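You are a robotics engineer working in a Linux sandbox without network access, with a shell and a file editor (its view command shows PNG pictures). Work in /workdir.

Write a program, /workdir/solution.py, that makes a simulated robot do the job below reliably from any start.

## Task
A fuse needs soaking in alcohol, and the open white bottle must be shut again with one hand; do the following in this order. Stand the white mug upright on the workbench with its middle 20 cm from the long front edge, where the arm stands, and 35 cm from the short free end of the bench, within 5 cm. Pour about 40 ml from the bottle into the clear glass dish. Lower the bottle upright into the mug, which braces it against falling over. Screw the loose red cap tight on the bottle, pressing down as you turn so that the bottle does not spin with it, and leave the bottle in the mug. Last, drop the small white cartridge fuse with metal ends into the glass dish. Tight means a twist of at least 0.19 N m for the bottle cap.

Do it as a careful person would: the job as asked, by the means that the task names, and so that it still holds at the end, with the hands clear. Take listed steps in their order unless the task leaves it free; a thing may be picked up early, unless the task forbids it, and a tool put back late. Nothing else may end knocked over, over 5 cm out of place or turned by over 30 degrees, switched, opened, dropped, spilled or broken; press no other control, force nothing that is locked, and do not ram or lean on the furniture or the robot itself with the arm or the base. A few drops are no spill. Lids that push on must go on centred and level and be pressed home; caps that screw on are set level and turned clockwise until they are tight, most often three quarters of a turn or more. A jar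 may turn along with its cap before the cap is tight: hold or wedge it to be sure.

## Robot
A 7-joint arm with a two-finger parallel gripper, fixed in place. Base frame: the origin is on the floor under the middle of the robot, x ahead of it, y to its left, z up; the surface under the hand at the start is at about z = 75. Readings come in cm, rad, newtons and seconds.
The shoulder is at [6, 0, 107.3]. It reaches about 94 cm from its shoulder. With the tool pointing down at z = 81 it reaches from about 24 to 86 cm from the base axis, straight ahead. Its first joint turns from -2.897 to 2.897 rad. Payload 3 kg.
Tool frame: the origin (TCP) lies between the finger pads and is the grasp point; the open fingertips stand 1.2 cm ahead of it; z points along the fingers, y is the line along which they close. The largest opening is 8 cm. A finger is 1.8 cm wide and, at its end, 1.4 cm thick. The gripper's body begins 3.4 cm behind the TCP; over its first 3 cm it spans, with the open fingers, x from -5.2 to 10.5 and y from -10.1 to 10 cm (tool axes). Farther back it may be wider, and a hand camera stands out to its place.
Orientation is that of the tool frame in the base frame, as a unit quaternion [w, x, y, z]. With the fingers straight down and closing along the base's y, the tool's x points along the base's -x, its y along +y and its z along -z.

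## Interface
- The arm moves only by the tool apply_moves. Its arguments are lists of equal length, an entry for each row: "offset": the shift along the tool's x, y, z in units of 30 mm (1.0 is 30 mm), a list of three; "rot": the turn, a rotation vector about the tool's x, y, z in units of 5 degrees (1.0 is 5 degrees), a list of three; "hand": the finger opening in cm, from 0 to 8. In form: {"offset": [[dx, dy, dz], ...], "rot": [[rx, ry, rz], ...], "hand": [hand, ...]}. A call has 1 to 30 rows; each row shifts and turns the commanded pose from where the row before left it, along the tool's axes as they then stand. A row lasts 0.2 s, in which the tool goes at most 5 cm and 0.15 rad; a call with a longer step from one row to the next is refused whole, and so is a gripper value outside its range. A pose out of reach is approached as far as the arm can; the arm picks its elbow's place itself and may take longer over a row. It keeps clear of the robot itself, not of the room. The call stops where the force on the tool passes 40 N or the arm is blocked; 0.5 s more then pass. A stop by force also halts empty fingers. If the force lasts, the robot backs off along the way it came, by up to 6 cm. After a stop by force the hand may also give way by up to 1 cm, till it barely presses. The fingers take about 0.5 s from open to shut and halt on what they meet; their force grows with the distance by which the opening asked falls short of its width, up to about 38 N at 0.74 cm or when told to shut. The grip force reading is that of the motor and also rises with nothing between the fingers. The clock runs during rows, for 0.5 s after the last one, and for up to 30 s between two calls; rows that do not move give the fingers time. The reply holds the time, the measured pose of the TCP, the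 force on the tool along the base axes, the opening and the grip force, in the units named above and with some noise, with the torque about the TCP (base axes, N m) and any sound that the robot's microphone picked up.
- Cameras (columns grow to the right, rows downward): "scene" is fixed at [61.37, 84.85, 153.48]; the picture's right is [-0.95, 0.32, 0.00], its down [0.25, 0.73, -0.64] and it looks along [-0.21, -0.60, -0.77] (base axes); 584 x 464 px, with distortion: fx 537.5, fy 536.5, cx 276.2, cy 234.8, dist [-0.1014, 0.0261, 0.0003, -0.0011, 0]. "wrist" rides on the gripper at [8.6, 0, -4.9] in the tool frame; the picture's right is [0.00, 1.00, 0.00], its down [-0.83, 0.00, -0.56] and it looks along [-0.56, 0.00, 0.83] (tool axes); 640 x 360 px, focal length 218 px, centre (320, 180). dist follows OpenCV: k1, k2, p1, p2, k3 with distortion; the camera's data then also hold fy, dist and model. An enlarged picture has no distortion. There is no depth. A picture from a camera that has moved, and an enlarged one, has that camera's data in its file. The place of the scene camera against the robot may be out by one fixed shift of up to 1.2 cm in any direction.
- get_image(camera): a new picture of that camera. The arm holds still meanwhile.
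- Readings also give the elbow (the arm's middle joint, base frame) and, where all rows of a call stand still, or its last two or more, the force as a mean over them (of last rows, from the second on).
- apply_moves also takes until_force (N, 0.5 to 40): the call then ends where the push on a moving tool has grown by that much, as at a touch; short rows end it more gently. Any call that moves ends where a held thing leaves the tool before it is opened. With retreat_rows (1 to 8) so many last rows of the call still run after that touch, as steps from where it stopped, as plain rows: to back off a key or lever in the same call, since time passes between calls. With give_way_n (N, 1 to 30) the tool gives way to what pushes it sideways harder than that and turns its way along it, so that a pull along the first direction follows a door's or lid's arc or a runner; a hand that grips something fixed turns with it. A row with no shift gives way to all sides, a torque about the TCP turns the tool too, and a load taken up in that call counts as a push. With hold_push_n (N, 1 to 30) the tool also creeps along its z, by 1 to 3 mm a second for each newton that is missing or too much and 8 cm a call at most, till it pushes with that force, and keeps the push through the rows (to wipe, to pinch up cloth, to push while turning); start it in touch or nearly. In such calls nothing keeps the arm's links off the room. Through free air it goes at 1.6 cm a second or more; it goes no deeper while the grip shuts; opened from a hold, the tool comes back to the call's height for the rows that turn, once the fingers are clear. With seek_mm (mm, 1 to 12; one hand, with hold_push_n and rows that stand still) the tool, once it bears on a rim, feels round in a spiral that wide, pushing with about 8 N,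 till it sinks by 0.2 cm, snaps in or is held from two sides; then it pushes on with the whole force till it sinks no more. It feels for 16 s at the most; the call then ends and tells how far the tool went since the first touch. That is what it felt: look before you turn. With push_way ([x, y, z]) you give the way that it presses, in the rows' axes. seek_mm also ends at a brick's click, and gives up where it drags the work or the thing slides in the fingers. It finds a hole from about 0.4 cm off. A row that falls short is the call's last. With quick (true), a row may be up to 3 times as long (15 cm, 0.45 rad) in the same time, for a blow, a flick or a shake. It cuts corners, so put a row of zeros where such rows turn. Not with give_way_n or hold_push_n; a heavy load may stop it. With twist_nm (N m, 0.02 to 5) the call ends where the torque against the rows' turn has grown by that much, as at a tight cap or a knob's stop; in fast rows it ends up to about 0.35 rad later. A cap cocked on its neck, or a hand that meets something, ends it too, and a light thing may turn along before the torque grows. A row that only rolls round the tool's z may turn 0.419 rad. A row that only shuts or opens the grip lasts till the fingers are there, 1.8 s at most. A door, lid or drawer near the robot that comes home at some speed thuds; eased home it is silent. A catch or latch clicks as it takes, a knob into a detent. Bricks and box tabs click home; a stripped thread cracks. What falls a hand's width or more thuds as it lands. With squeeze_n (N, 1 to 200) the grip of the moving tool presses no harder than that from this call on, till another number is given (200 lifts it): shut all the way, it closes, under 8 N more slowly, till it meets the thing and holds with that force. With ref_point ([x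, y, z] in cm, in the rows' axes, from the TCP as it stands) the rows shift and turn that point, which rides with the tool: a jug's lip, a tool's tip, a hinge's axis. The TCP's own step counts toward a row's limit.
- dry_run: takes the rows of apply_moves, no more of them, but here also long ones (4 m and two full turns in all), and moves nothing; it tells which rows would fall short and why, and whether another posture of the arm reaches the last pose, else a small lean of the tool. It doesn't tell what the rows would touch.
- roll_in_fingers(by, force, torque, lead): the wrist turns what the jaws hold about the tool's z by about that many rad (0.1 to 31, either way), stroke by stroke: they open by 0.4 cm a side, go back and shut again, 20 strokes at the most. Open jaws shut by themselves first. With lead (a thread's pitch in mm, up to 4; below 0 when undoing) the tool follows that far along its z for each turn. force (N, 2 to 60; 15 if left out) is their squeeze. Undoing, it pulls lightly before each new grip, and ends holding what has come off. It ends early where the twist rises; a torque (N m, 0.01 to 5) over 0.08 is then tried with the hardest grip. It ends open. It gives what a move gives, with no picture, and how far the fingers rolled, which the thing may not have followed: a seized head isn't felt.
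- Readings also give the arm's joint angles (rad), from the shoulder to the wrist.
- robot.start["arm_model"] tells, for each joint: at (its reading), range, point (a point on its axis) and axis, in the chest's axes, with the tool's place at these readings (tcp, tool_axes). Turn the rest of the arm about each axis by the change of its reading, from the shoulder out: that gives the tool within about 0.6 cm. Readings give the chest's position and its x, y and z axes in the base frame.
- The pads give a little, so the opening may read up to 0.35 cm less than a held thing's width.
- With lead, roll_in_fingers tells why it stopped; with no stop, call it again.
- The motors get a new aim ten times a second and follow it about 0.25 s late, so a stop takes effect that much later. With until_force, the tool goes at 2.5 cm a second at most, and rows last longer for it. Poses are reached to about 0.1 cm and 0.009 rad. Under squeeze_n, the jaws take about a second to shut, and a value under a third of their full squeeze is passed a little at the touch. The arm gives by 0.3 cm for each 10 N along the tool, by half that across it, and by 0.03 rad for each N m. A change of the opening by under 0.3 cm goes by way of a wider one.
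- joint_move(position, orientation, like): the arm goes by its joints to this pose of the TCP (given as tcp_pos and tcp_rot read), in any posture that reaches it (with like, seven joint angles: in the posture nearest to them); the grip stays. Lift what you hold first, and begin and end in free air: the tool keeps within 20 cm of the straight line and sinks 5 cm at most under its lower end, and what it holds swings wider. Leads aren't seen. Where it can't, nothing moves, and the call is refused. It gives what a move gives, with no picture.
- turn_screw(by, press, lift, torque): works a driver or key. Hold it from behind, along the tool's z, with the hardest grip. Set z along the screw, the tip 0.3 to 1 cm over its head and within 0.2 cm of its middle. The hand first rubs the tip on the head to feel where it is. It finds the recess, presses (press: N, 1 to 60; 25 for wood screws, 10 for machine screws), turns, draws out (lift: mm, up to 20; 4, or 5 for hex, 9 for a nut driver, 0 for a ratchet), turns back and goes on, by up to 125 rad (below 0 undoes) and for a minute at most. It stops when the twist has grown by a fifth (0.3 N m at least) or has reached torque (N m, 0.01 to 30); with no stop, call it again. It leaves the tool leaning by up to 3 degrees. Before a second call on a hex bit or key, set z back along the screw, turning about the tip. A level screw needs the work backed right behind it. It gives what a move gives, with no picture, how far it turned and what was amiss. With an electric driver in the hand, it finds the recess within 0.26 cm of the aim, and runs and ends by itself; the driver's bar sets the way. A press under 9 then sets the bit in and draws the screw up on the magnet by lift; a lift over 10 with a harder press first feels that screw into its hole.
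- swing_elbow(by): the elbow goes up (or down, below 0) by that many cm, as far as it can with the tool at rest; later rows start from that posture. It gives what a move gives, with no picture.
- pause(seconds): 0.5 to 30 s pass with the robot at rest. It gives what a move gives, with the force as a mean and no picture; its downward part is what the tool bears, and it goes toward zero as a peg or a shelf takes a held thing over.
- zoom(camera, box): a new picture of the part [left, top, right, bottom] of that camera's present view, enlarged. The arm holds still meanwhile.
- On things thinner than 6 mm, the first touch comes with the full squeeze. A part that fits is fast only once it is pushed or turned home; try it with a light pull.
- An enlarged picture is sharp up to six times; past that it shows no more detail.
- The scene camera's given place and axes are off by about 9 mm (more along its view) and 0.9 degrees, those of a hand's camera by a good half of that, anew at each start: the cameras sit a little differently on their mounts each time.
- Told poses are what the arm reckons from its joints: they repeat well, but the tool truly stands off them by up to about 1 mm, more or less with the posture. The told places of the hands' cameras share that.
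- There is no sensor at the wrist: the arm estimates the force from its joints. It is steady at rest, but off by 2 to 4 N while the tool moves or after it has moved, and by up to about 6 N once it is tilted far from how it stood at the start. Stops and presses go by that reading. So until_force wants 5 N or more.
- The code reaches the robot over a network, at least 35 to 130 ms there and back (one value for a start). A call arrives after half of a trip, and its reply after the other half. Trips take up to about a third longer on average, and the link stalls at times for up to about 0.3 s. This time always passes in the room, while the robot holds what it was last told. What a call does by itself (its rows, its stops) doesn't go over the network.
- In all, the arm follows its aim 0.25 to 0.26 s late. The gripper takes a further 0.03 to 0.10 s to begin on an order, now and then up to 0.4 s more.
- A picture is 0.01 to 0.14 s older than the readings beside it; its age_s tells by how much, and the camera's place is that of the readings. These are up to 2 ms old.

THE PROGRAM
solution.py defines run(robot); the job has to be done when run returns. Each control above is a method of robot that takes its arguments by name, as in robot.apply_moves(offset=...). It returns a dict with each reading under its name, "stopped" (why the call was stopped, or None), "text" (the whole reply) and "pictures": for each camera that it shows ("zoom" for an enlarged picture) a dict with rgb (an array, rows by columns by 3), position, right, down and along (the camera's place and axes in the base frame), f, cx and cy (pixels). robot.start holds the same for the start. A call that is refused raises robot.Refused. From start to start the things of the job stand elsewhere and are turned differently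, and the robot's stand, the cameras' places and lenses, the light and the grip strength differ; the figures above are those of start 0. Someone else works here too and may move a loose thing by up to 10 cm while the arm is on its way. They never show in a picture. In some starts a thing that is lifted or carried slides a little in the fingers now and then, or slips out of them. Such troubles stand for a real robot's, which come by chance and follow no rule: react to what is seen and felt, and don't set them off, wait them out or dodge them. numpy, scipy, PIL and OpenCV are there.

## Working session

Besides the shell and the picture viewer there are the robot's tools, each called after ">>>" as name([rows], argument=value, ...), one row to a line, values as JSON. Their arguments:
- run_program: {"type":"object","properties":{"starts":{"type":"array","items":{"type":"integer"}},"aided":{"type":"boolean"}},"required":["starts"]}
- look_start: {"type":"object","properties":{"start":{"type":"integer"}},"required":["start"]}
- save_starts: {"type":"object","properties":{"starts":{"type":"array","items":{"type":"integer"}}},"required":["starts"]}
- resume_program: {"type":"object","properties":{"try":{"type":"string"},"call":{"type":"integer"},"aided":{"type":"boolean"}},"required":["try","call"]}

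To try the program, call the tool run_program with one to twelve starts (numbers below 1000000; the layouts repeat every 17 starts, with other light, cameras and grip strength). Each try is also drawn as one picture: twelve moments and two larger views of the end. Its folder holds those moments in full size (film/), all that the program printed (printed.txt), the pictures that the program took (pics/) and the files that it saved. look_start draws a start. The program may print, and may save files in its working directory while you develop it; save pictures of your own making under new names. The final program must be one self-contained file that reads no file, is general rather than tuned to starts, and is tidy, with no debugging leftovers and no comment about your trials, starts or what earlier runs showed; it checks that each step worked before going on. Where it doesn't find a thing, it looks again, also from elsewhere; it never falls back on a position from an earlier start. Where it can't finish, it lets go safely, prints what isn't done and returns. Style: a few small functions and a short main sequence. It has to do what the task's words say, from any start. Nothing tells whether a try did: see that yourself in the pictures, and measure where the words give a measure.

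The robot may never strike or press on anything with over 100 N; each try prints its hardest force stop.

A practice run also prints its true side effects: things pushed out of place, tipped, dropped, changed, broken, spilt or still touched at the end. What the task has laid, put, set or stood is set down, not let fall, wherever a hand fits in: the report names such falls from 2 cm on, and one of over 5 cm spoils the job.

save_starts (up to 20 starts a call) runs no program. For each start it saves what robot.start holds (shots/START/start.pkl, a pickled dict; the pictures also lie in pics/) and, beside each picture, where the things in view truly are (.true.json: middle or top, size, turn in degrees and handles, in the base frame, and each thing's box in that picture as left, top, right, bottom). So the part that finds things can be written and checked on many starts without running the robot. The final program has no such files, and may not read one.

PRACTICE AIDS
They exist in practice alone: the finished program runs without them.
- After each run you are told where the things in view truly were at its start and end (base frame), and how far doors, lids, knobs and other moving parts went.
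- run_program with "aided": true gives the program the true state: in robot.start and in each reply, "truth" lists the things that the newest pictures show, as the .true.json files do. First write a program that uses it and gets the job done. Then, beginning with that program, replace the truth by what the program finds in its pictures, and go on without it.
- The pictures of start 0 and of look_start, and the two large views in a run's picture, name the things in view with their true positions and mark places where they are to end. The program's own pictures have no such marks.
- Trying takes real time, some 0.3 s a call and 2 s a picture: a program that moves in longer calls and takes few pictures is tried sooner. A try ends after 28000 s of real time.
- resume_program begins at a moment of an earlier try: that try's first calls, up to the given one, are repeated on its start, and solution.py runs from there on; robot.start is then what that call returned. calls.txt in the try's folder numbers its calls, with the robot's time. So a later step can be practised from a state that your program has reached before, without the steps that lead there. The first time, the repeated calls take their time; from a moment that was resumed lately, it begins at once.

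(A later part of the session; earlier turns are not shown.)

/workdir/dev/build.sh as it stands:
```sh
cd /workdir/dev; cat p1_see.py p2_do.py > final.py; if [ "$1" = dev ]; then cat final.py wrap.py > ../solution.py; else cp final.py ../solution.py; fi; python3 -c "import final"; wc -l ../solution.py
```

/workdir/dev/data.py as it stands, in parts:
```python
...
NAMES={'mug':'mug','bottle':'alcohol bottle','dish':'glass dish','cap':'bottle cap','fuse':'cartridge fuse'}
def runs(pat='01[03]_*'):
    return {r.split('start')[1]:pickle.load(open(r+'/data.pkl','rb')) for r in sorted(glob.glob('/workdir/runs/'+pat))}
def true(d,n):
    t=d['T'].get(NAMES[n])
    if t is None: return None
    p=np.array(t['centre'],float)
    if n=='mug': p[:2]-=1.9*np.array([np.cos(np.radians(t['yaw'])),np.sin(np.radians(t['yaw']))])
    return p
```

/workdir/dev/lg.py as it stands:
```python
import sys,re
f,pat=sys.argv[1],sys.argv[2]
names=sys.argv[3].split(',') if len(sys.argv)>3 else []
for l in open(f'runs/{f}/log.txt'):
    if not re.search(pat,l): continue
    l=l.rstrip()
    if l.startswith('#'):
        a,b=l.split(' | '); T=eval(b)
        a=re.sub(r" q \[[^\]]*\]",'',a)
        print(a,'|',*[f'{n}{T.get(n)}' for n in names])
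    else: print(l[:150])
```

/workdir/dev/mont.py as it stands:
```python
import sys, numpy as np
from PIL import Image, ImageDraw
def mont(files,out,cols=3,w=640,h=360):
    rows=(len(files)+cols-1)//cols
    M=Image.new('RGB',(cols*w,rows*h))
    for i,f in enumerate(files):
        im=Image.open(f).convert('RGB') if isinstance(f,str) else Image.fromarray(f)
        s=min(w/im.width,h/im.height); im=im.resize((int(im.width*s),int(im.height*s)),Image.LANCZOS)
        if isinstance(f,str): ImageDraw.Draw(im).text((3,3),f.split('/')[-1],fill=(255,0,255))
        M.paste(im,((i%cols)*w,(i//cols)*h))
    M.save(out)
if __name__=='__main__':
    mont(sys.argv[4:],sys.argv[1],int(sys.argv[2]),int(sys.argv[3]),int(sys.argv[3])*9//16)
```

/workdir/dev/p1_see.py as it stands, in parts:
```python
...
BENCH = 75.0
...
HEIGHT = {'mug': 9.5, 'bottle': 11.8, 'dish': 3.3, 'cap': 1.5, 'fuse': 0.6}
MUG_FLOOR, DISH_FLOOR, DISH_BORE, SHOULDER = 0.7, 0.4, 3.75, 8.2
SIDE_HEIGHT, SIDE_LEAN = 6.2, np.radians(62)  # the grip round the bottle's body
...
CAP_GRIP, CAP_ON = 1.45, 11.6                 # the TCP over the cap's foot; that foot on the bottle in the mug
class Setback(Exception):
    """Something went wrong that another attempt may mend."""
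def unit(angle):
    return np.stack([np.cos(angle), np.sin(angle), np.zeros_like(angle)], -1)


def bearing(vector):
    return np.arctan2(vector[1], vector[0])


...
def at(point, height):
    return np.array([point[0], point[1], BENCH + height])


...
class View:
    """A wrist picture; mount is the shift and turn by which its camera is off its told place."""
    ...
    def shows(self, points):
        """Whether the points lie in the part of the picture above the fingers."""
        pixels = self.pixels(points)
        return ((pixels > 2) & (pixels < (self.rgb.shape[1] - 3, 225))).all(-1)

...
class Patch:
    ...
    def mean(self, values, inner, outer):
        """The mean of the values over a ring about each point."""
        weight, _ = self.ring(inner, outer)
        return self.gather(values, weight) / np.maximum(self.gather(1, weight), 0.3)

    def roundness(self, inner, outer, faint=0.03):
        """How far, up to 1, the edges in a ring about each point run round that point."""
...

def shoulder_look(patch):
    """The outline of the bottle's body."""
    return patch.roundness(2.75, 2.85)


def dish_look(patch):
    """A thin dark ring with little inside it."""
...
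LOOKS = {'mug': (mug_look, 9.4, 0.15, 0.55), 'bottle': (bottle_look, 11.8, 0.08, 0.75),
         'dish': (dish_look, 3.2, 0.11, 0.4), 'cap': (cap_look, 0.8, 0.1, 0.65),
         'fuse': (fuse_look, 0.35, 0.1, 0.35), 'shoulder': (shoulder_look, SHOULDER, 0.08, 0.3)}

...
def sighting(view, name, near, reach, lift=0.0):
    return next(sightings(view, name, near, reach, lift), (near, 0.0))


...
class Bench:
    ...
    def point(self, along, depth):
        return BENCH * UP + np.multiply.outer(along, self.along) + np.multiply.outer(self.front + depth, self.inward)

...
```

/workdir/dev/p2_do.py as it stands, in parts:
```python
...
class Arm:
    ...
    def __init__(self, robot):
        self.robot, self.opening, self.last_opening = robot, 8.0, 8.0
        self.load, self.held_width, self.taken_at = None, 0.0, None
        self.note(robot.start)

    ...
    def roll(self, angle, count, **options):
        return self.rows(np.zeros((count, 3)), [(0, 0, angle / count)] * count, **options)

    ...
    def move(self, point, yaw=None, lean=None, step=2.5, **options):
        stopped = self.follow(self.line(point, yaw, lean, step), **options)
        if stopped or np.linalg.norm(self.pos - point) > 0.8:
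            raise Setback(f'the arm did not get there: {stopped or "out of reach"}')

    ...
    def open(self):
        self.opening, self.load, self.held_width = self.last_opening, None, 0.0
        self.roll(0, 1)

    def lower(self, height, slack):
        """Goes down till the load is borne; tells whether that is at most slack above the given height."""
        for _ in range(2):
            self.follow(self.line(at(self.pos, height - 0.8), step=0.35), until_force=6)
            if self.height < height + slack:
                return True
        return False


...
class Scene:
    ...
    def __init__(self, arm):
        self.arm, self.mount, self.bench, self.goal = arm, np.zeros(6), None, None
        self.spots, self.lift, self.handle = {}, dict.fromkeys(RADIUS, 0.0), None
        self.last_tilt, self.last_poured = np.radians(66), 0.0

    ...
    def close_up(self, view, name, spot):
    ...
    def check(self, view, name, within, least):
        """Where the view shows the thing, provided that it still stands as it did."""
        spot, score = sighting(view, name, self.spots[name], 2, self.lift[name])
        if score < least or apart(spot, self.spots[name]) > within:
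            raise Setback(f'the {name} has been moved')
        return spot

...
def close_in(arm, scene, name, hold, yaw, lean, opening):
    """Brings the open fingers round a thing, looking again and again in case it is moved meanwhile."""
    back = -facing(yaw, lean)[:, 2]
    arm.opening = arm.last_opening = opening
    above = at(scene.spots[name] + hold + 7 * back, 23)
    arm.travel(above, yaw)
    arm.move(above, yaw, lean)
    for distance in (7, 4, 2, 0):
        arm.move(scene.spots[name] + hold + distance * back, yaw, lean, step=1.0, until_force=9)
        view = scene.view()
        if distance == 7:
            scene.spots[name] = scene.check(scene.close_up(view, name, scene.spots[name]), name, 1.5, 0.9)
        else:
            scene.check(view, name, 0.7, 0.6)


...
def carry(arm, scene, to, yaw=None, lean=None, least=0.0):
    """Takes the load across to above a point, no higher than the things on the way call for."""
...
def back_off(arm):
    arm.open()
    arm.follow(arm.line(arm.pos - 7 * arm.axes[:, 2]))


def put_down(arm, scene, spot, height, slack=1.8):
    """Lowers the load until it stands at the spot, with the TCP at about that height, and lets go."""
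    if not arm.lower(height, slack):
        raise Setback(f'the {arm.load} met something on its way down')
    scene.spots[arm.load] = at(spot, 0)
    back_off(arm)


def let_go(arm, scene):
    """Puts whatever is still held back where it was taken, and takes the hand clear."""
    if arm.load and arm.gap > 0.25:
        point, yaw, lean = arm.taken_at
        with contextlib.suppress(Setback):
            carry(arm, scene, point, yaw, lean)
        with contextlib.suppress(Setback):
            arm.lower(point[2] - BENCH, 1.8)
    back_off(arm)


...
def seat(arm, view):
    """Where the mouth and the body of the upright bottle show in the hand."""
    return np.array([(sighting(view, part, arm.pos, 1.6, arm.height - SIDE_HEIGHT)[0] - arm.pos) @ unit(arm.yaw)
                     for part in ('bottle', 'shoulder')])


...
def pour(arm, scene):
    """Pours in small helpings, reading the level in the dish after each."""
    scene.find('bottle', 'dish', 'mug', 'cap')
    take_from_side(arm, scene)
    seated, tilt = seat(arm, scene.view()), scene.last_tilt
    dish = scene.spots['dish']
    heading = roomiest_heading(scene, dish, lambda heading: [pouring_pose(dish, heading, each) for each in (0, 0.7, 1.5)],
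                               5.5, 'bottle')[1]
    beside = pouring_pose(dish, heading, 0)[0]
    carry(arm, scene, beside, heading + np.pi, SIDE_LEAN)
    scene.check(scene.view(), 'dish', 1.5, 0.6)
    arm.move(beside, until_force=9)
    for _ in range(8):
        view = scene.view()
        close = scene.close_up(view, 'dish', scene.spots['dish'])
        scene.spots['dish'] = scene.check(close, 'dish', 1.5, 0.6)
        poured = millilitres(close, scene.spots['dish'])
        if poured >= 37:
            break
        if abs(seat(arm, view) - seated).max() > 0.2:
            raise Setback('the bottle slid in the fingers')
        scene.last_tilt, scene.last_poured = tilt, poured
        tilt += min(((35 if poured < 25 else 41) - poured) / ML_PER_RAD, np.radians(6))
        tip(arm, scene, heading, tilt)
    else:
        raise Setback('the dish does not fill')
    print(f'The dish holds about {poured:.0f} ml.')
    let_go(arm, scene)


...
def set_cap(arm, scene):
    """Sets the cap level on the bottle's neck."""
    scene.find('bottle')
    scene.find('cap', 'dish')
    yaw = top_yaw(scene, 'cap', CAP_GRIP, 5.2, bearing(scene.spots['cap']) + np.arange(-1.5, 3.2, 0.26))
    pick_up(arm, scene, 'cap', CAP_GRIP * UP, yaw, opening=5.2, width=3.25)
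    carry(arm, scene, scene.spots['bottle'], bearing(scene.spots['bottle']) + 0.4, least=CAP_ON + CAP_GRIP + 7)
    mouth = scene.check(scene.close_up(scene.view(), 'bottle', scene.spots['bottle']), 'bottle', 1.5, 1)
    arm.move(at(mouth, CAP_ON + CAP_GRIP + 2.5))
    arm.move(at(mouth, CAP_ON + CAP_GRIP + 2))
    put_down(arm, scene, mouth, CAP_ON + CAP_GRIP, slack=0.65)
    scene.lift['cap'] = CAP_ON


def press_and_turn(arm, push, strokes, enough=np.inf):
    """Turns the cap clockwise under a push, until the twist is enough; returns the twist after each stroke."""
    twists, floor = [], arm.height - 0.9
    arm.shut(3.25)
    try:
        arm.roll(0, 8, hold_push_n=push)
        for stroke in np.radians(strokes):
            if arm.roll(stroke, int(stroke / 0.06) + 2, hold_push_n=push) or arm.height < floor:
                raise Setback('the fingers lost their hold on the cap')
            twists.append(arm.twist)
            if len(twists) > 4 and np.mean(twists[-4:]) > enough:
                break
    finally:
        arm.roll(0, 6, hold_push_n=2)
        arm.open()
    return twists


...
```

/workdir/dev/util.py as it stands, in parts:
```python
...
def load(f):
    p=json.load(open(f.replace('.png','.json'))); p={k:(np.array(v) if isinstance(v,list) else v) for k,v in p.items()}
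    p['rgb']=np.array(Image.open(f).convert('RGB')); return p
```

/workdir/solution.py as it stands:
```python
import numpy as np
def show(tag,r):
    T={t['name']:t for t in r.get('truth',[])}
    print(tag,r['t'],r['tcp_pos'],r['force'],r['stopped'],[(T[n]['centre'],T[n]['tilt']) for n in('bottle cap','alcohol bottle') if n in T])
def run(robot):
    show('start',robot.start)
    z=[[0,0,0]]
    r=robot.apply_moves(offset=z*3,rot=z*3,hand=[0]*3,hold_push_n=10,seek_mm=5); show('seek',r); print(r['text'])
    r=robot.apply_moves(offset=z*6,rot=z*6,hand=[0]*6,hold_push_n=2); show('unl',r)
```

```bash
cd /workdir/dev; cat data.py; cat t3.py | head -60; python3 - <<'E'
import pickle,collections
D=pickle.load(open('../runs/013_start3/data.pkl','rb'))
print([d['tag'] for d in D])
E
```

```text
import pickle,glob,numpy as np
np.set_printoptions(precision=2,suppress=True,linewidth=200)
NAMES={'mug':'mug','bottle':'alcohol bottle','dish':'glass dish','cap':'bottle cap','fuse':'cartridge fuse'}
def runs(pat='01[03]_*'):
    return {r.split('start')[1]:pickle.load(open(r+'/data.pkl','rb')) for r in sorted(glob.glob('/workdir/runs/'+pat))}
def true(d,n):
    t=d['T'].get(NAMES[n])
    if t is None: return None
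    p=np.array(t['centre'],float)
    if n=='mug': p[:2]-=1.9*np.array([np.cos(np.radians(t['yaw'])),np.sin(np.radians(t['yaw']))])
    return p
from data import *; from final import *; import sys,time
M=pickle.load(open('mounts.pkl','rb')); R=runs("013*")
for s,D in R.items():
    m=M[s].copy(); m[3:]*=57.296/50
    V=lambda t:[(View(d['pic'],m),d) for d in D if d['tag']==t]
    t0=time.time(); b=Bench([v for v,_ in V('sweep')]); t0=time.time()-t0
    w=D[1]['T']['workbench top']; f=unit(np.radians(w['yaw'])); goal=at(np.array(w['top'])+21*f+52*np.array([f[1],-f[0],0]),0)
    g=b.point(goal@b.along,20)
    hd=[int(np.degrees(wrap(handle_direction(v,at(true(d,'mug'),0))-np.radians(d['T']['mug']['yaw'])))) for v,d in V('sweep')+V('hover_mug')+V('placed_mug') if Patch(v,grid(at(true(d,'mug'),7),7,1)).seen.all()]
    ml=[]
    for t in ('level0z','level77z','level81z','level85z'):
        v,d=V(t)[-1]; c,sc=sighting(v,'dish',true(d,'dish'),1.5); ml.append(millilitres(v,c))
    hold=[]
    for t in ('side_grip','side_lift','level0','level77','level81','level85'):
        v,d=V(t)[-1]; lift=d['p'][2]-75-6.2; o=[]
        for n in ('bottle','shoulder'):
            c,sc=sighting(v,n,d['p'],1.6,lift); A=unit(np.arctan2(-d['R'][0,1],d['R'][1,1])); o+=[(c-d['p'])@A,sc]
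        hold.append('%.2f(%.1f) %.2f(%.1f)'%tuple(o))
    print(s,'%.1fs'%t0,'goal err',(g-goal)[:2],'handle',hd,'ml',np.array(ml),'\n    ',' | '.join(hold))
['start', 'sweep', 'sweep', 'sweep', 'sweepz_mug', 'sweepz_bottle', 'sweepz_dish', 'sweepz_cap', 'sweepz_fuse', 'hover_mug', 'hoverz_mug', 'near0.3_mug', 'near0.7_mug', 'near1.0_mug', 'held_mug', 'held_mug2', 'placed_mug', 'hover_bottle', 'hoverz_bottle', 'near0.3_bottle', 'near0.7_bottle', 'near1.0_bottle', 'side_grip', 'side_lift', 'level0', 'level0', 'level0z', 'tilt55', 'tilt72', 'tilt77', 'level77', 'level77z', 'level81', 'level81z', 'tilt85', 'back55', 'level85', 'level85z', 'side_placed', 'hover_bottle', 'hoverz_bottle', 'near0.3_bottle', 'near0.7_bottle', 'near1.0_bottle', 'held_neck', 'held_neck2', 'placed_bottle', 'hover_bottle', 'hoverz_bottle', 'hover_cap', 'hoverz_cap', 'near0.3_cap', 'near0.7_cap', 'near1.0_cap', 'held_cap', 'cap_over', 'cap_on', 'capped', 'hover_fuse', 'hoverz_fuse', 'near0.3_fuse', 'near0.7_fuse', 'near1.0_fuse', 'held_fuse', 'fuse_over', 'fuse_in', 'fuse_inz']
```

```bash
cd /workdir/dev; cat > t4.py <<'E'
from data import *; import final; from final import *
M=pickle.load(open('mounts.pkl','rb')); R=runs("013*")
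from mont import mont
ims=[]
for h in (0.8,1.0,1.1):
  final.LOOKS['cap']=(cap_look,h,0.1,0.65); E={}
  for s,D in R.items():
    m=M[s].copy(); m[3:]*=57.296/50
    for d in D:
        if d['tag'] in('sweepz_cap','hoverz_cap','near0.3_cap','near0.7_cap','near1.0_cap'):
            v=View(d['pic'],m); t=true(d,'cap'); c,sc=sighting(v,'cap',t,1.5); a=unit(bearing(t-v.eye))
            E.setdefault(d['tag'],[]).append(((c-t)@a,(c-t)@np.cross(UP,a)))
            if h==0.8 and d['tag']=='hoverz_cap': ims.append(d['pic']['rgb'])
  for k,e in E.items(): print(h,k,np.mean(e,0),np.std(e,0),np.array(e)[:,0])
for s,D in list(R.items())[:3]:
    ims+=[[d for d in D if d['tag']==t][-1]['pic']['rgb'] for t in('near0.7_cap','held_cap','cap_over')]
mont(ims[:3]+ims[-9:],'/workdir/pics/m.png',3,640,360)
E
python3 t4.py
```

```text
0.8 sweepz_cap [0.11 0.01] [0.05 0.07] [0.08 0.09 0.13 0.1  0.16 0.16 0.   0.12 0.09 0.19]
0.8 hoverz_cap [ 0.17 -0.03] [0.07 0.05] [0.27 0.14 0.27 0.18 0.2  0.1  0.02 0.15 0.23 0.13]
0.8 near0.3_cap [ 0.24 -0.03] [0.07 0.05] [0.37 0.24 0.33 0.25 0.29 0.16 0.16 0.19 0.26 0.19]
0.8 near0.7_cap [ 0.25 -0.03] [0.05 0.05] [0.36 0.21 0.31 0.22 0.3  0.25 0.19 0.22 0.25 0.22]
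0.8 near1.0_cap [ 0.35 -0.04] [0.13 0.05] [0.43 0.68 0.45 0.33 0.33 0.23 0.18 0.27 0.37 0.27]
1.0 sweepz_cap [-0.    0.01] [0.03 0.07] [-0.04 -0.02 -0.04  0.02  0.03  0.01  0.   -0.02 -0.03  0.06]
1.0 hoverz_cap [ 0.02 -0.03] [0.07 0.05] [ 0.14 -0.02  0.1   0.02  0.06 -0.02 -0.11 -0.    0.03  0.  ]
1.0 near0.3_cap [ 0.07 -0.03] [0.06 0.05] [ 0.17  0.08  0.14  0.06  0.09 -0.01 -0.02  0.    0.1   0.05]
1.0 near0.7_cap [ 0.07 -0.03] [0.05 0.04] [ 0.18  0.01  0.09  0.05  0.13  0.06 -0.01  0.07  0.08  0.07]
1.0 near1.0_cap [ 0.03 -0.04] [0.07 0.05] [ 0.14  0.1   0.09  0.03  0.07 -0.01 -0.09 -0.02  0.06 -0.03]
1.1 sweepz_cap [-0.08  0.01] [0.04 0.07] [-0.13 -0.11 -0.09 -0.11 -0.05 -0.06  0.   -0.08 -0.11 -0.08]
1.1 hoverz_cap [-0.04 -0.03] [0.07 0.05] [ 0.07 -0.08  0.05 -0.03 -0.02 -0.09 -0.19 -0.06 -0.01 -0.08]
1.1 near0.3_cap [-0.03 -0.03] [0.06 0.05] [ 0.09 -0.06  0.03 -0.02  0.03 -0.1  -0.11 -0.09 -0.   -0.04]
1.1 near0.7_cap [-0.02 -0.03] [0.05 0.04] [ 0.09 -0.09  0.02 -0.05  0.02 -0.03 -0.06 -0.04 -0.03 -0.03]
1.1 near1.0_cap [-0.12 -0.04] [0.06 0.05] [ 0.   -0.11 -0.08 -0.12 -0.06 -0.12 -0.22 -0.16 -0.09 -0.18]
```

View /workdir/pics/m.png

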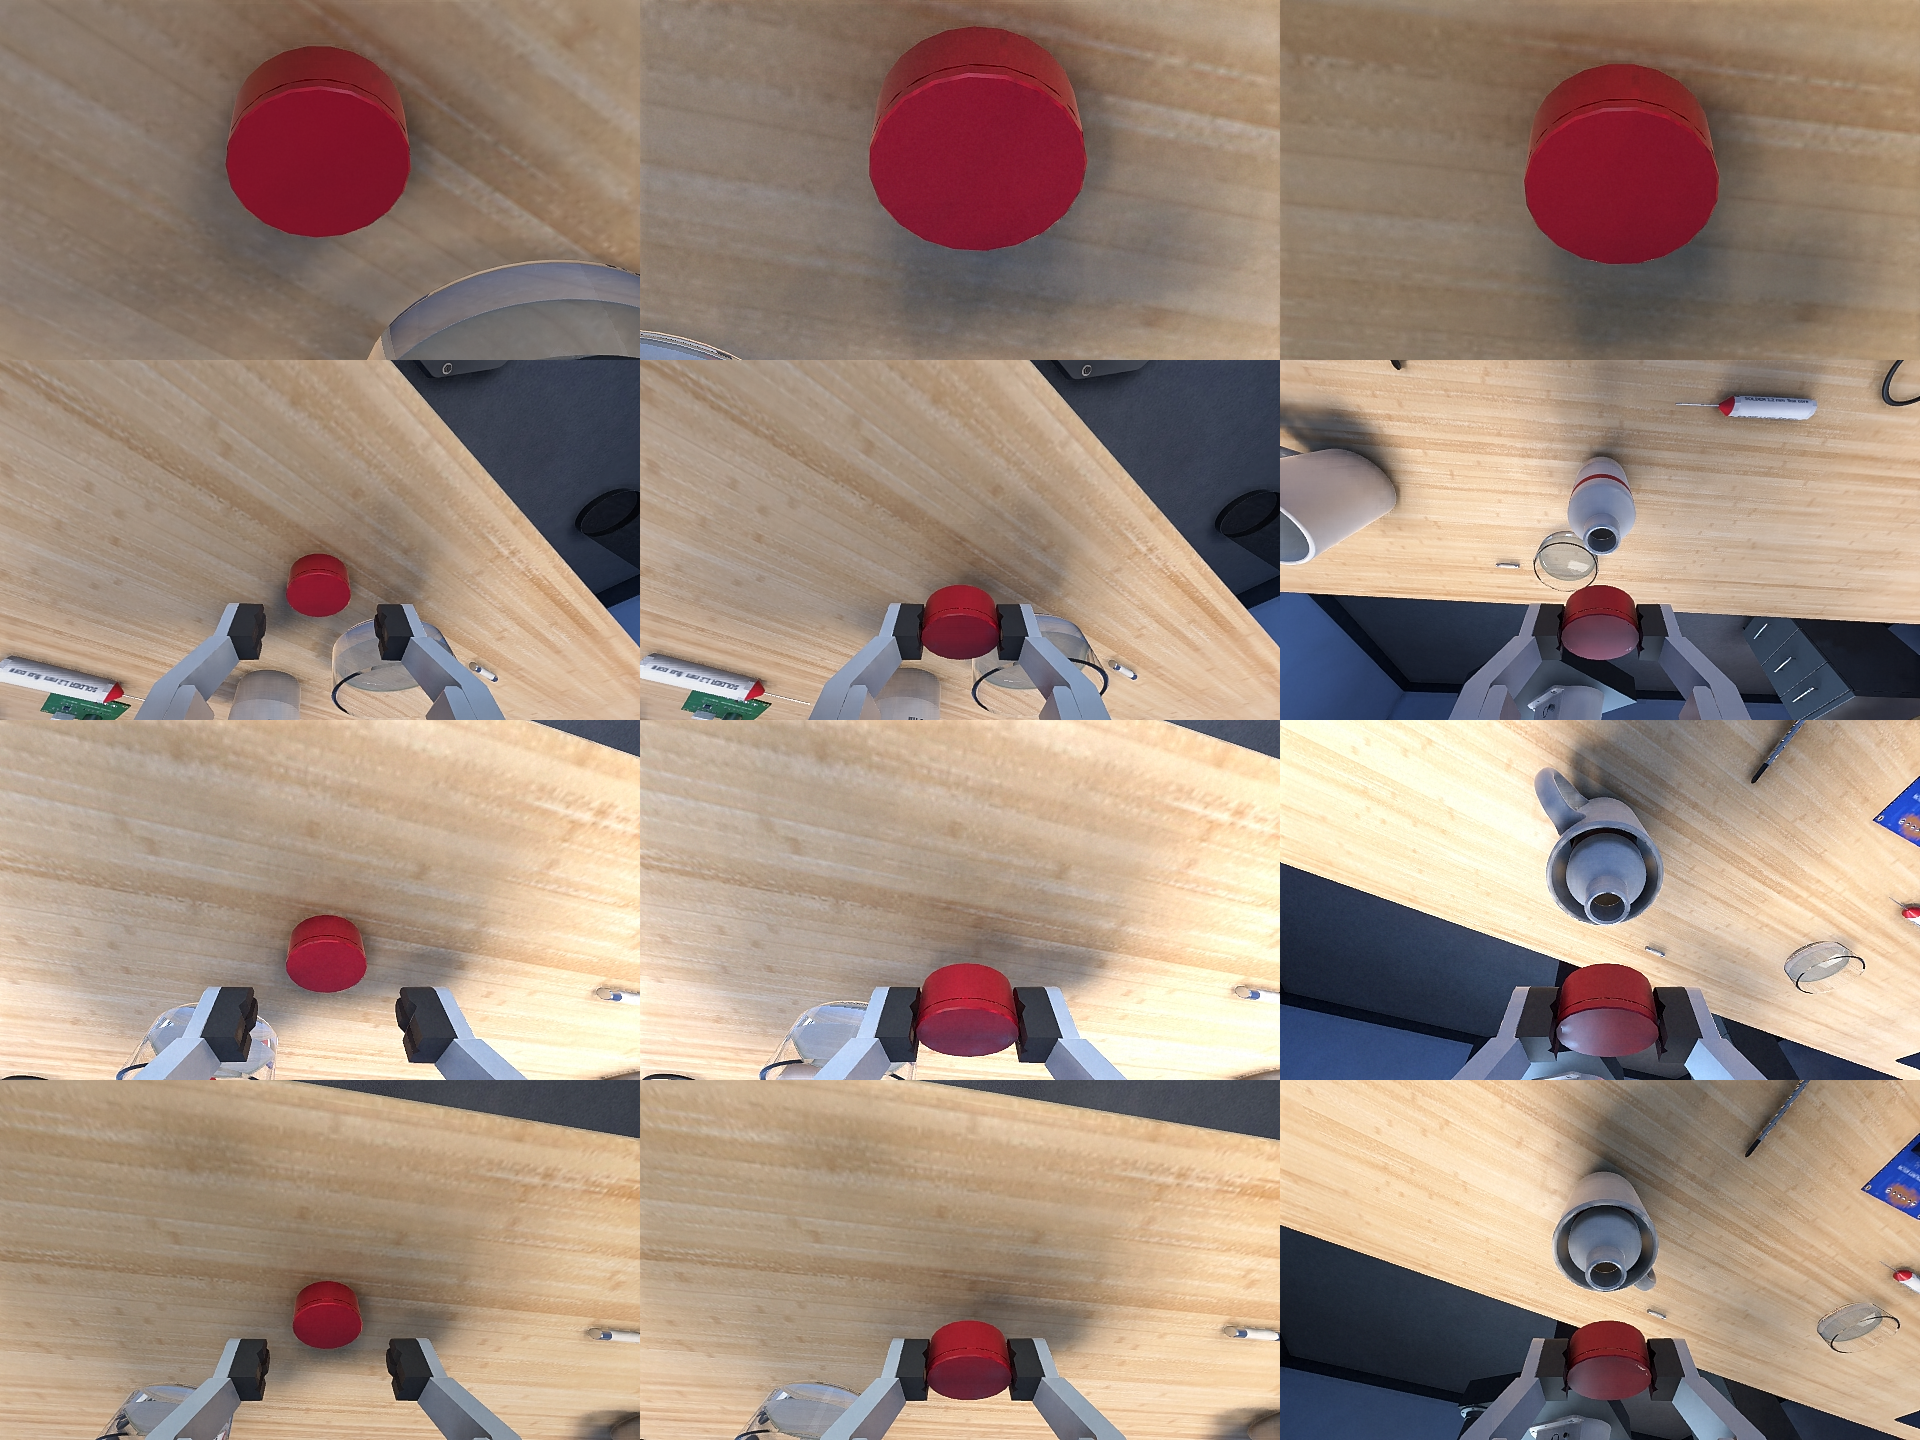

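```bash
cd /workdir/dev; python3 - <<'E'
from data import *
R=runs("01[03]*")
for s,D in R.items():
    for n in NAMES:
        prev=None
        for d in D:
            t=true(d,n)
            if t is None: continue
            if prev is not None and np.linalg.norm(t-prev[0])>1.5 and (d['tag'].startswith('near') or d['tag'].startswith('hover')) and d['tag'].endswith(n):
                print(s,n,prev[1]['tag'],d['tag'],'moved',np.linalg.norm(t-prev[0]).round(1),'tcp before',prev[1]['p']-prev[0],'after',d['p']-prev[0])
            prev=(t,d)
E
cd ..; python3 dev/lg.py 014_start0 "^#.*drop_fuse" fuse | cut -c1-200 | head -8;  python3 dev/lg.py 014_start13 "^#.*place_mug" mug | cut -c1-200 | tail -14
```

```text
13 fuse hoverz_fuse near0.3_fuse moved 9.5 tcp before [0.15 0.05 7.71] after [0.07 0.05 5.41]
5 mug hoverz_mug near0.3_mug moved 5.6 tcp before [ 3.12 -1.95 11.3 ] after [ 3.11 -1.91  8.6 ]
8 mug sweepz_fuse hover_mug moved 3.6 tcp before [-40.95  29.31  35.32] after [ 3.12 -1.98 11.35]
8 mug hoverz_mug hover_mug moved 6.2 tcp before [-0.46 -1.44 11.35] after [ 3.05 -1.88 11.29]
#409 drop_fuse/find/look_down/travel 592.8 [27.96, 67.79, 98.09] F [0.1, 1.9, -1.6] tz 0.07 gap 5.22 0.1   | fuse(31.8, 48.8, 75.3, -135.0, 90)
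#410 drop_fuse/find/look_down/travel 595.0 [31.88, 48.79, 109.07] F [0.8, 0.6, -0.6] tz 0.05 gap 5.22 0.1   | fuse(31.8, 48.8, 75.3, -135.0, 90)
#414 drop_fuse/pick_up/close_in/travel 597.9 [31.82, 48.85, 98.04] F [-0.2, 2.7, -0.1] tz 0.01 gap 5.22 0.1   | fuse(31.8, 48.8, 75.3, -135.0, 90)
#415 drop_fuse/pick_up/close_in/move 599.1 [31.81, 48.85, 98.02] F [-0.2, 2.2, -0.1] tz 0.02 gap 2.43 0.0   | fuse(31.8, 48.8, 75.3, -135.0, 90)
#416 drop_fuse/pick_up/close_in/move 605.5 [31.83, 48.81, 83.31] F [-0.4, 1.1, 1.7] tz 0.09 gap 2.43 0.1   | fuse(31.8, 48.8, 75.3, -135.0, 90)
#419 drop_fuse/pick_up/close_in/move 607.5 [31.7, 48.91, 80.29] F [0.3, 1.6, -0.2] tz 0.08 gap 2.43 0.0   | fuse(36.0, 52.9, 75.3, -135.0, 90)
#423 drop_fuse/find/look_down/travel 611.1 [31.71, 48.92, 98.03] F [0.9, 1.2, -0.6] tz 0.01 gap 2.43 0.0   | fuse(36.0, 52.9, 75.3, -135.0, 90)
#424 drop_fuse/find/look_down/travel 613.7 [31.76, 48.92, 109.03] F [0.2, 2.1, -0.3] tz 0.05 gap 2.43 0.0   | fuse(36.0, 52.9, 75.3, -135.0, 90)
#88 place_mug/find/look_down/travel 90.6 [61.25, 24.62, 109.02] F [-0.6, 0.2, 0.5] tz 0.05 gap 3.5 0.1   | mug(63.8, 27.6, 79.7, 106.0, 0)
#91 place_mug/pick_up/close_in/travel 92.5 [67.57, 23.96, 97.97] F [-1.4, -0.4, 2.2] tz 0.13 gap 3.5 0.1   | mug(63.8, 27.6, 79.7, 106.0, 0)
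#92 place_mug/pick_up/close_in/move 93.2 [67.5, 23.9, 98.0] F [-1.2, -0.6, 0.9] tz 0.1 gap 3.5 0.0   | mug(63.8, 27.6, 79.7, 106.0, 0)
#93 place_mug/pick_up/close_in/move 97.0 [67.58, 23.86, 89.74] F [-0.7, 0.0, 1.5] tz 0.1 gap 3.5 0.0   | mug(63.8, 27.6, 79.7, 106.0, 0)
#96 place_mug/pick_up/close_in/move 98.8 [67.43, 24.09, 86.92] F [-0.1, -0.9, 2.1] tz 0.19 gap 3.5 0.1   | mug(63.8, 27.6, 79.7, 106.0, 0)
#98 place_mug/pick_up/close_in/move 100.3 [67.57, 24.0, 84.74] F [-1.0, -0.4, 1.3] tz 0.08 gap 3.5 0.1   | mug(63.8, 27.6, 79.7, 106.0, 0)
#100 place_mug/pick_up/close_in/move 101.7 [67.54, 23.96, 82.88] F [0.6, 0.6, 2.0] tz 0.18 gap 3.5 0.2   | mug(63.8, 27.6, 79.7, 106.0, 0)
#102 place_mug/pick_up/shut/roll 102.7 [67.52, 23.99, 82.9] F [1.3, 0.8, 3.6] tz 0.11 gap 0.5 32.1   | mug(63.9, 27.6, 79.8, 106.0, 0)
#103 place_mug/carry/move 105.3 [67.4, 23.99, 96.24] F [0.9, -0.3, -2.7] tz 0.09 gap 0.5 31.7   | mug(63.8, 27.5, 93.0, 106.0, 2)
#104 place_mug/carry/move 111.3 [35.54, 67.24, 96.7] F [1.0, -1.3, -2.4] tz -0.02 gap 0.5 32.1   | mug(31.9, 70.8, 93.5, 107.0, 1)
#105 place_mug/put_down/lower 117.8 [35.6, 67.23, 86.49] F [0.0, 0.1, -2.8] tz -0.02 gap 0.5 32.2   | mug(32.0, 70.8, 83.3, 107.0, 1)
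#106 place_mug/put_down/lower 120.9 [35.53, 67.25, 83.0] F [-0.5, -1.0, -1.2] tz -0.02 gap 0.5 32.2 stopped in row 13: the force on the tool changed by as much as was ask  | mug(31.9, 70.8, 79.8, 107.
#107 place_mug/put_down/back_off/open/roll 121.9 [35.54, 67.25, 83.01] F [-0.5, -1.0, -0.1] tz 0.06 gap 3.5 0.0   | mug(32.0, 70.7, 79.7, 107.0, 0)
#108 place_mug/put_down/back_off 123.0 [35.51, 67.2, 89.91] F [-0.4, 0.2, 0.8] tz 0.04 gap 3.5 0.0   | mug(32.0, 70.7, 79.7, 107.0, 0)
```

```bash
cd /workdir/dev; python3 - <<'E'
import re
s=open('p1_see.py').read()
s=s.replace('''def shoulder_look(patch):
    """The outline of the bottle's body."""
    return patch.roundness(2.75, 2.85)


''','')
s=s.replace("""'cap': (cap_look, 0.8, 0.1, 0.65),
         'fuse': (fuse_look, 0.35, 0.1, 0.35), 'shoulder': (shoulder_look, SHOULDER, 0.08, 0.3)}""","""'cap': (cap_look, 1.03, 0.1, 0.65),
         'fuse': (fuse_look, 0.35, 0.1, 0.35)}""")
s=s.replace("MUG_FLOOR, DISH_FLOOR, DISH_BORE, SHOULDER = 0.7, 0.4, 3.75, 8.2","MUG_FLOOR, DISH_FLOOR, DISH_BORE = 0.7, 0.4, 3.75")
open('p1_see.py','w').write(s)
s=open('p2_do.py').read()
def rep(a,b):
    global s
    assert s.count(a)==1,a
    s=s.replace(a,b)
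rep("self.load, self.held_width, self.taken_at = None, 0.0, None","self.load, self.load_points, self.held_width, self.taken_at = None, None, 0.0, None")
rep("self.last_tilt, self.last_poured = np.radians(66), 0.0","self.last_tilt = np.radians(66)")
rep("scene.last_tilt, scene.last_poured = tilt, poured","scene.last_tilt = tilt")
rep('''    for distance in (7, 4, 2, 0):
        arm.move(scene.spots[name] + hold + distance * back, yaw, lean, step=1.0, until_force=9)
        view = scene.view()
        if distance == 7:
            scene.spots[name] = scene.check(scene.close_up(view, name, scene.spots[name]), name, 1.5, 0.9)
        else:
            scene.check(view, name, 0.7, 0.6)
''','''    for distance in (7, 4, 2, 0):
        arm.move(scene.spots[name] + hold + distance * back, yaw, lean, step=1.0, until_force=9)
        if distance == 7:
            scene.spots[name] = scene.check(scene.close_up(scene.view(), name, scene.spots[name]), name, 1.5, 0.9)
        elif distance:
            scene.check(scene.view(), name, 0.7, 0.6)
''')
rep('''    """Where the mouth and the body of the upright bottle show in the hand."""
    return np.array([(sighting(view, part, arm.pos, 1.6, arm.height - SIDE_HEIGHT)[0] - arm.pos) @ unit(arm.yaw)
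                     for part in ('bottle', 'shoulder')])
''','''    """How far from the TCP the mouth of the upright bottle in the hand shows."""
    return (sighting(view, 'bottle', arm.pos, 1.6, arm.height - SIDE_HEIGHT)[0] - arm.pos) @ unit(arm.yaw)
''')
rep("abs(seat(arm, view) - seated).max() > 0.2:","abs(seat(arm, view) - seated) > 0.25:")
rep('''    carry(arm, scene, scene.spots['bottle'], bearing(scene.spots['bottle']) + 0.4, least=CAP_ON + CAP_GRIP + 7)
    mouth = scene.check(scene.close_up(scene.view(), 'bottle', scene.spots['bottle']), 'bottle', 1.5, 1)
    arm.move(at(mouth, CAP_ON + CAP_GRIP + 2.5))
    arm.move(at(mouth, CAP_ON + CAP_GRIP + 2))
    put_down(arm, scene, mouth, CAP_ON + CAP_GRIP, slack=0.65)
    scene.lift['cap'] = CAP_ON
''','''    ahead = (scene.spots['cap'] - arm.pos) @ unit(arm.yaw)
    carry(arm, scene, scene.spots['bottle'], bearing(scene.spots['bottle']) + 0.4, least=CAP_ON + CAP_GRIP + 7)
    mouth = scene.check(scene.close_up(scene.view(), 'bottle', scene.spots['bottle']), 'bottle', 1.5, 1)
    for aside, turn in [(0, 0)] + list(itertools.product((0.18, 0.36), (0, 3, 1, 4, 2, 5))):
        aim = mouth - ahead * unit(arm.yaw) + aside * unit(arm.yaw + turn * np.pi / 3)
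        arm.move(at(aim, CAP_ON + CAP_GRIP + 1.9))
        if arm.lower(CAP_ON + CAP_GRIP, 0.65):
            scene.spots['cap'], scene.lift['cap'] = mouth, CAP_ON
            back_off(arm)
            return
    raise Setback('the cap does not go over the neck')
''')
rep('''    """Sets the cap level on the bottle's neck."""''','''    """Sets the cap level on the bottle's neck, feeling round for it if it lands on the rim."""''')
rep("def put_down(arm, scene, spot, height, slack=1.8):","def put_down(arm, scene, spot, height):")
rep("if not arm.lower(height, slack):","if not arm.lower(height):")
rep("def lower(self, height, slack):","def lower(self, height, slack=1.8):")
rep("arm.lower(point[2] - BENCH, 1.8)","arm.lower(point[2] - BENCH)")
rep('''            if len(twists) > 4 and np.mean(twists[-4:]) > enough:
                break
''','''            if len(twists) > 4 and np.mean(twists[-4:]) > enough:
                arm.roll(0.25, 8, hold_push_n=push)
                break
''')
open('p2_do.py','w').write(s)
E
sh build.sh dev
```

```text
850 ../solution.py
```

>>> run_program(starts=[13,1,5,10,11,15], aided=true)

```text
start 13: the program ran to its end; ended at 322 s after 220 calls; force stops 0; side effects: none; picture: runs/016_start13/film.png
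truly, at the start (base frame, cm): mug middle [63.8, 27.6, 79.7], turned 106.0 degrees; workbench top top [84.1, 48.8, 75.0], turned -135.0 degrees; alcohol bottle middle [50.4, 50.4, 80.9], turned -26.0 degrees; glass dish middle [58.0, 43.9, 76.6], turned -135.0 degrees; cartridge fuse middle [35.3, 52.3, 75.3], turned -135.0 degrees
truly, at the end (base frame, cm): mug middle [32.3, 70.9, 79.7], turned 104.0 degrees; workbench top top [84.1, 48.8, 75.0], turned -135.0 degrees; alcohol bottle middle [32.7, 68.8, 81.6], turned -53.0 degrees; glass dish middle [58.0, 43.9, 76.6], turned -135.0 degrees; solder wire dispenser middle [68.1, 50.1, 75.8], turned 47.0 degrees; sensor board middle [74.2, 55.9, 75.6], turned -51.0 degrees; controller board middle [65.0, 65.1, 75.8], turned -38.0 degrees; bottle cap middle [32.7, 68.8, 87.1], turned -34.0 degrees; soldering iron middle [89.6, 55.7, 79.4], turned -45.0 degrees; soldering iron cord middle [89.0, 41.3, 75.7]; extractor rotor middle [84.7, 67.8, 81.5], turned to 0.0 degrees (shut 0.0, open 360.0); fume extractor middle [85.2, 68.3, 82.4], turned -45.0 degrees; antistatic brush middle [64.5, 80.1, 75.6], turned -127.0 degrees; soldering iron stand middle [91.6, 57.6, 77.9], turned -135.0 degrees; cross screwdriver middle [53.4, 79.6, 76.5], turned -130.0 degrees
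truly, parts that move: extractor rotor turns from 0 (shut) to 360 (open) degrees: 0 at the start, 0 to 0 on the way, 0 at the end; fume extractor switch turns from -12 (shut) to 12 (open) degrees: -12 at the start, -12 to -12 on the way, -12 at the end
The dish holds about 45 ml.
All done.

start 1: the program ran to its end; ended at 346 s after 218 calls; force stops 0; side effects: none; picture: runs/016_start1/film.png
truly, at the start (base frame, cm): mug middle [63.0, 20.9, 79.7], turned 89.0 degrees; alcohol bottle middle [50.1, 42.7, 80.9], turned -179.0 degrees; glass dish middle [39.8, 37.4, 76.6], turned -118.0 degrees; cartridge fuse middle [31.8, 41.7, 75.3], turned -135.0 degrees; bottle cap middle [43.8, 29.7, 75.7], turned -135.0 degrees
truly, at the end (base frame, cm): mug middle [29.2, 60.6, 79.7], turned 86.0 degrees; alcohol bottle middle [29.4, 58.7, 81.6], turned 151.0 degrees; glass dish middle [39.8, 37.4, 76.6], turned -118.0 degrees; bottle cap middle [29.4, 58.7, 87.1], turned -60.0 degrees; solder wire dispenser middle [64.6, 39.5, 75.8], turned 47.0 degrees; controller board middle [61.5, 54.4, 75.8], turned -38.0 degrees; sensor board middle [70.7, 45.3, 75.6], turned -51.0 degrees; cross screwdriver middle [49.9, 68.9, 76.5], turned -130.0 degrees; antistatic brush middle [60.9, 69.5, 75.6], turned -127.0 degrees
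truly, parts that move: fume extractor switch turns from -12 (shut) to 12 (open) degrees: -12 at the start, -12 to -12 on the way, -12 at the end; extractor rotor turns from 0 (shut) to 360 (open) degrees: 0 at the start, 0 to 0 on the way, 0 at the end
The dish holds about 38 ml.
All done.

start 5: the program ran to its end; ended at 327 s after 220 calls; force stops 0; side effects: none; picture: runs/016_start5/film.png
truly, at the start (base frame, cm): mug middle [64.9, 28.3, 79.7], turned 97.0 degrees; workbench top top [80.6, 45.3, 75.0], turned -135.0 degrees; alcohol bottle middle [53.4, 56.4, 80.9], turned -28.0 degrees; glass dish middle [45.3, 48.0, 76.6], turned -115.0 degrees; cartridge fuse middle [31.8, 48.8, 75.3], turned -135.0 degrees
truly, at the end (base frame, cm): mug middle [29.0, 67.4, 79.7], turned 96.0 degrees; alcohol bottle middle [29.3, 65.6, 81.6], turned -51.0 degrees; glass dish middle [45.3, 48.0, 76.6], turned -115.0 degrees; bottle cap middle [29.3, 65.6, 87.1], turned -65.0 degrees; solder wire dispenser middle [64.6, 46.5, 75.8], turned 47.0 degrees; controller board middle [61.5, 61.5, 75.8], turned -38.0 degrees; sensor board middle [70.7, 52.3, 75.6], turned -51.0 degrees; cross screwdriver middle [49.9, 76.0, 76.5], turned -130.0 degrees; antistatic brush middle [60.9, 76.5, 75.6], turned -127.0 degrees; fume extractor middle [81.7, 64.7, 82.4], turned -45.0 degrees
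truly, parts that move: fume extractor switch turns from -12 (shut) to 12 (open) degrees: -12 at the start, -12 to -12 on the way, -12 at the end; temperature knob turns from 0 (shut) to 240 (open) degrees: 0 at the start, 0 to 0 on the way, 0 at the end; extractor rotor turns from 0 (shut) to 360 (open) degrees: 0 at the start, 0 to 0 on the way, 0 at the end
The dish holds about 43 ml.
All done.

start 10: the program ran to its end; ended at 363 s after 261 calls; force stops 0; side effects: none; picture: runs/016_start10/film.png
truly, at the start (base frame, cm): mug middle [65.2, 24.0, 79.7], turned 20.0 degrees; workbench top top [87.7, 45.3, 75.0], turned -135.0 degrees; alcohol bottle middle [55.9, 59.1, 80.9], turned -20.0 degrees; glass dish middle [60.2, 46.5, 76.6], turned -116.0 degrees; cartridge fuse middle [38.9, 48.8, 75.3], turned -135.0 degrees; bottle cap middle [50.9, 36.8, 75.7], turned -135.0 degrees
truly, at the end (base frame, cm): mug middle [35.9, 66.8, 79.7], turned 16.0 degrees; workbench top top [87.7, 45.3, 75.0], turned -135.0 degrees; alcohol bottle middle [34.2, 66.3, 81.6], turned -41.0 degrees; glass dish middle [60.2, 46.5, 76.6], turned -116.0 degrees; solder wire dispenser middle [71.6, 46.6, 75.8], turned 47.0 degrees; controller board middle [68.6, 61.5, 75.8], turned -38.0 degrees; sensor board middle [77.8, 52.3, 75.6], turned -51.0 degrees; fume extractor switch middle [89.5, 59.4, 88.3], turned to -12.0 degrees (shut -12.0, open 12.0); bottle cap middle [34.2, 66.3, 87.1], turned -31.0 degrees; extractor rotor middle [88.2, 64.2, 81.5], turned to 0.0 degrees (shut 0.0, open 360.0); soldering iron middle [93.1, 52.2, 79.4], turned -45.0 degrees; fume extractor middle [88.7, 64.7, 82.4], turned -45.0 degrees; cross screwdriver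 middle [56.9, 76.0, 76.5], turned -130.0 degrees; antistatic brush middle [68.0, 76.5, 75.6], turned -127.0 degrees; soldering iron cord middle [92.6, 37.7, 75.7]; soldering iron stand middle [95.1, 54.1, 77.9], turned -135.0 degrees
truly, parts that move: fume extractor switch turns from -12 (shut) to 12 (open) degrees: -12 at the start, -12 to -12 on the way, -12 at the end; extractor rotor turns from 0 (shut) to 360 (open) degrees: 0 at the start, 0 to 0 on the way, 0 at the end
The dish holds about 44 ml.
lower_bottle: it slipped in the fingers
All done.

start 11: the program ran to its end; ended at 351 s after 238 calls; force stops 0; side effects: none; picture: runs/016_start11/film.png
truly, at the start (base frame, cm): mug middle [58.2, 22.0, 79.7], turned 39.0 degrees; workbench top top [80.6, 45.3, 75.0], turned -135.0 degrees; alcohol bottle middle [36.9, 52.3, 80.9], turned 121.0 degrees; glass dish middle [53.4, 33.7, 76.6], turned 14.0 degrees; cartridge fuse middle [31.8, 48.8, 75.3], turned -135.0 degrees; bottle cap middle [43.8, 36.8, 75.7], turned -135.0 degrees
truly, at the end (base frame, cm): mug middle [29.4, 67.2, 79.7], turned 39.0 degrees; alcohol bottle middle [28.0, 65.6, 81.6], turned 95.0 degrees; glass dish middle [53.4, 33.7, 76.6], turned 14.0 degrees; solder wire dispenser middle [64.6, 46.5, 75.8], turned 47.0 degrees; sensor board middle [70.7, 52.3, 75.6], turned -51.0 degrees; controller board middle [61.5, 61.5, 75.8], turned -38.0 degrees; soldering iron cord middle [85.5, 37.7, 75.7]; soldering iron middle [86.0, 52.2, 79.4], turned -45.0 degrees; bottle cap middle [28.0, 65.6, 87.1], turned -2.0 degrees
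truly, parts that move: extractor rotor turns from 0 (shut) to 360 (open) degrees: 0 at the start, 0 to 0 on the way, 0 at the end; fume extractor switch turns from -12 (shut) to 12 (open) degrees: -12 at the start, -12 to -12 on the way, -12 at the end
The dish holds about 41 ml.
All done.

start 15: the program ran to its end; ended at 476 s after 329 calls; force stops 0; side effects: none; picture: runs/016_start15/film.png
truly, at the start (base frame, cm): mug middle [70.9, 28.0, 79.7], turned 26.0 degrees; workbench top top [87.7, 45.3, 75.0], turned -135.0 degrees; alcohol bottle middle [56.9, 56.6, 80.9], turned -15.0 degrees; glass dish middle [61.3, 34.2, 76.6], turned -42.0 degrees; cartridge fuse middle [38.9, 48.8, 75.3], turned -135.0 degrees; bottle cap middle [50.9, 36.8, 75.7], turned -135.0 degrees
truly, at the end (base frame, cm): mug middle [36.3, 67.0, 79.7], turned 25.0 degrees; workbench top top [87.7, 45.3, 75.0], turned -135.0 degrees; alcohol bottle middle [34.9, 66.1, 81.6], turned -42.0 degrees; glass dish middle [61.3, 34.2, 76.6], turned -42.0 degrees; solder wire dispenser middle [71.6, 46.5, 75.8], turned 47.0 degrees; sensor board middle [77.8, 52.3, 75.6], turned -51.0 degrees; controller board middle [68.6, 61.5, 75.8], turned -38.0 degrees; soldering iron cord middle [92.6, 37.7, 75.7]; soldering iron middle [93.1, 52.2, 79.4], turned -45.0 degrees; bottle cap middle [34.9, 66.1, 87.1], turned -32.0 degrees; extractor rotor middle [88.2, 64.2, 81.5], turned to 0.0 degrees (shut 0.0, open 360.0); fume extractor middle [88.7, 64.7, 82.4], turned -45.0 degrees
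truly, parts that move: fume extractor switch turns from -12 (shut) to 12 (open) degrees: -12 at the start, -12 to -12 on the way, -12 at the end; extractor rotor turns from 0 (shut) to 360 (open) degrees: 0 at the start, 0 to 0 on the way, 0 at the end
The dish holds about 46 ml.
lower_bottle: the mug has been moved
lower_bottle: the mug has been moved
lower_bottle: the mug has been moved
All done.
```

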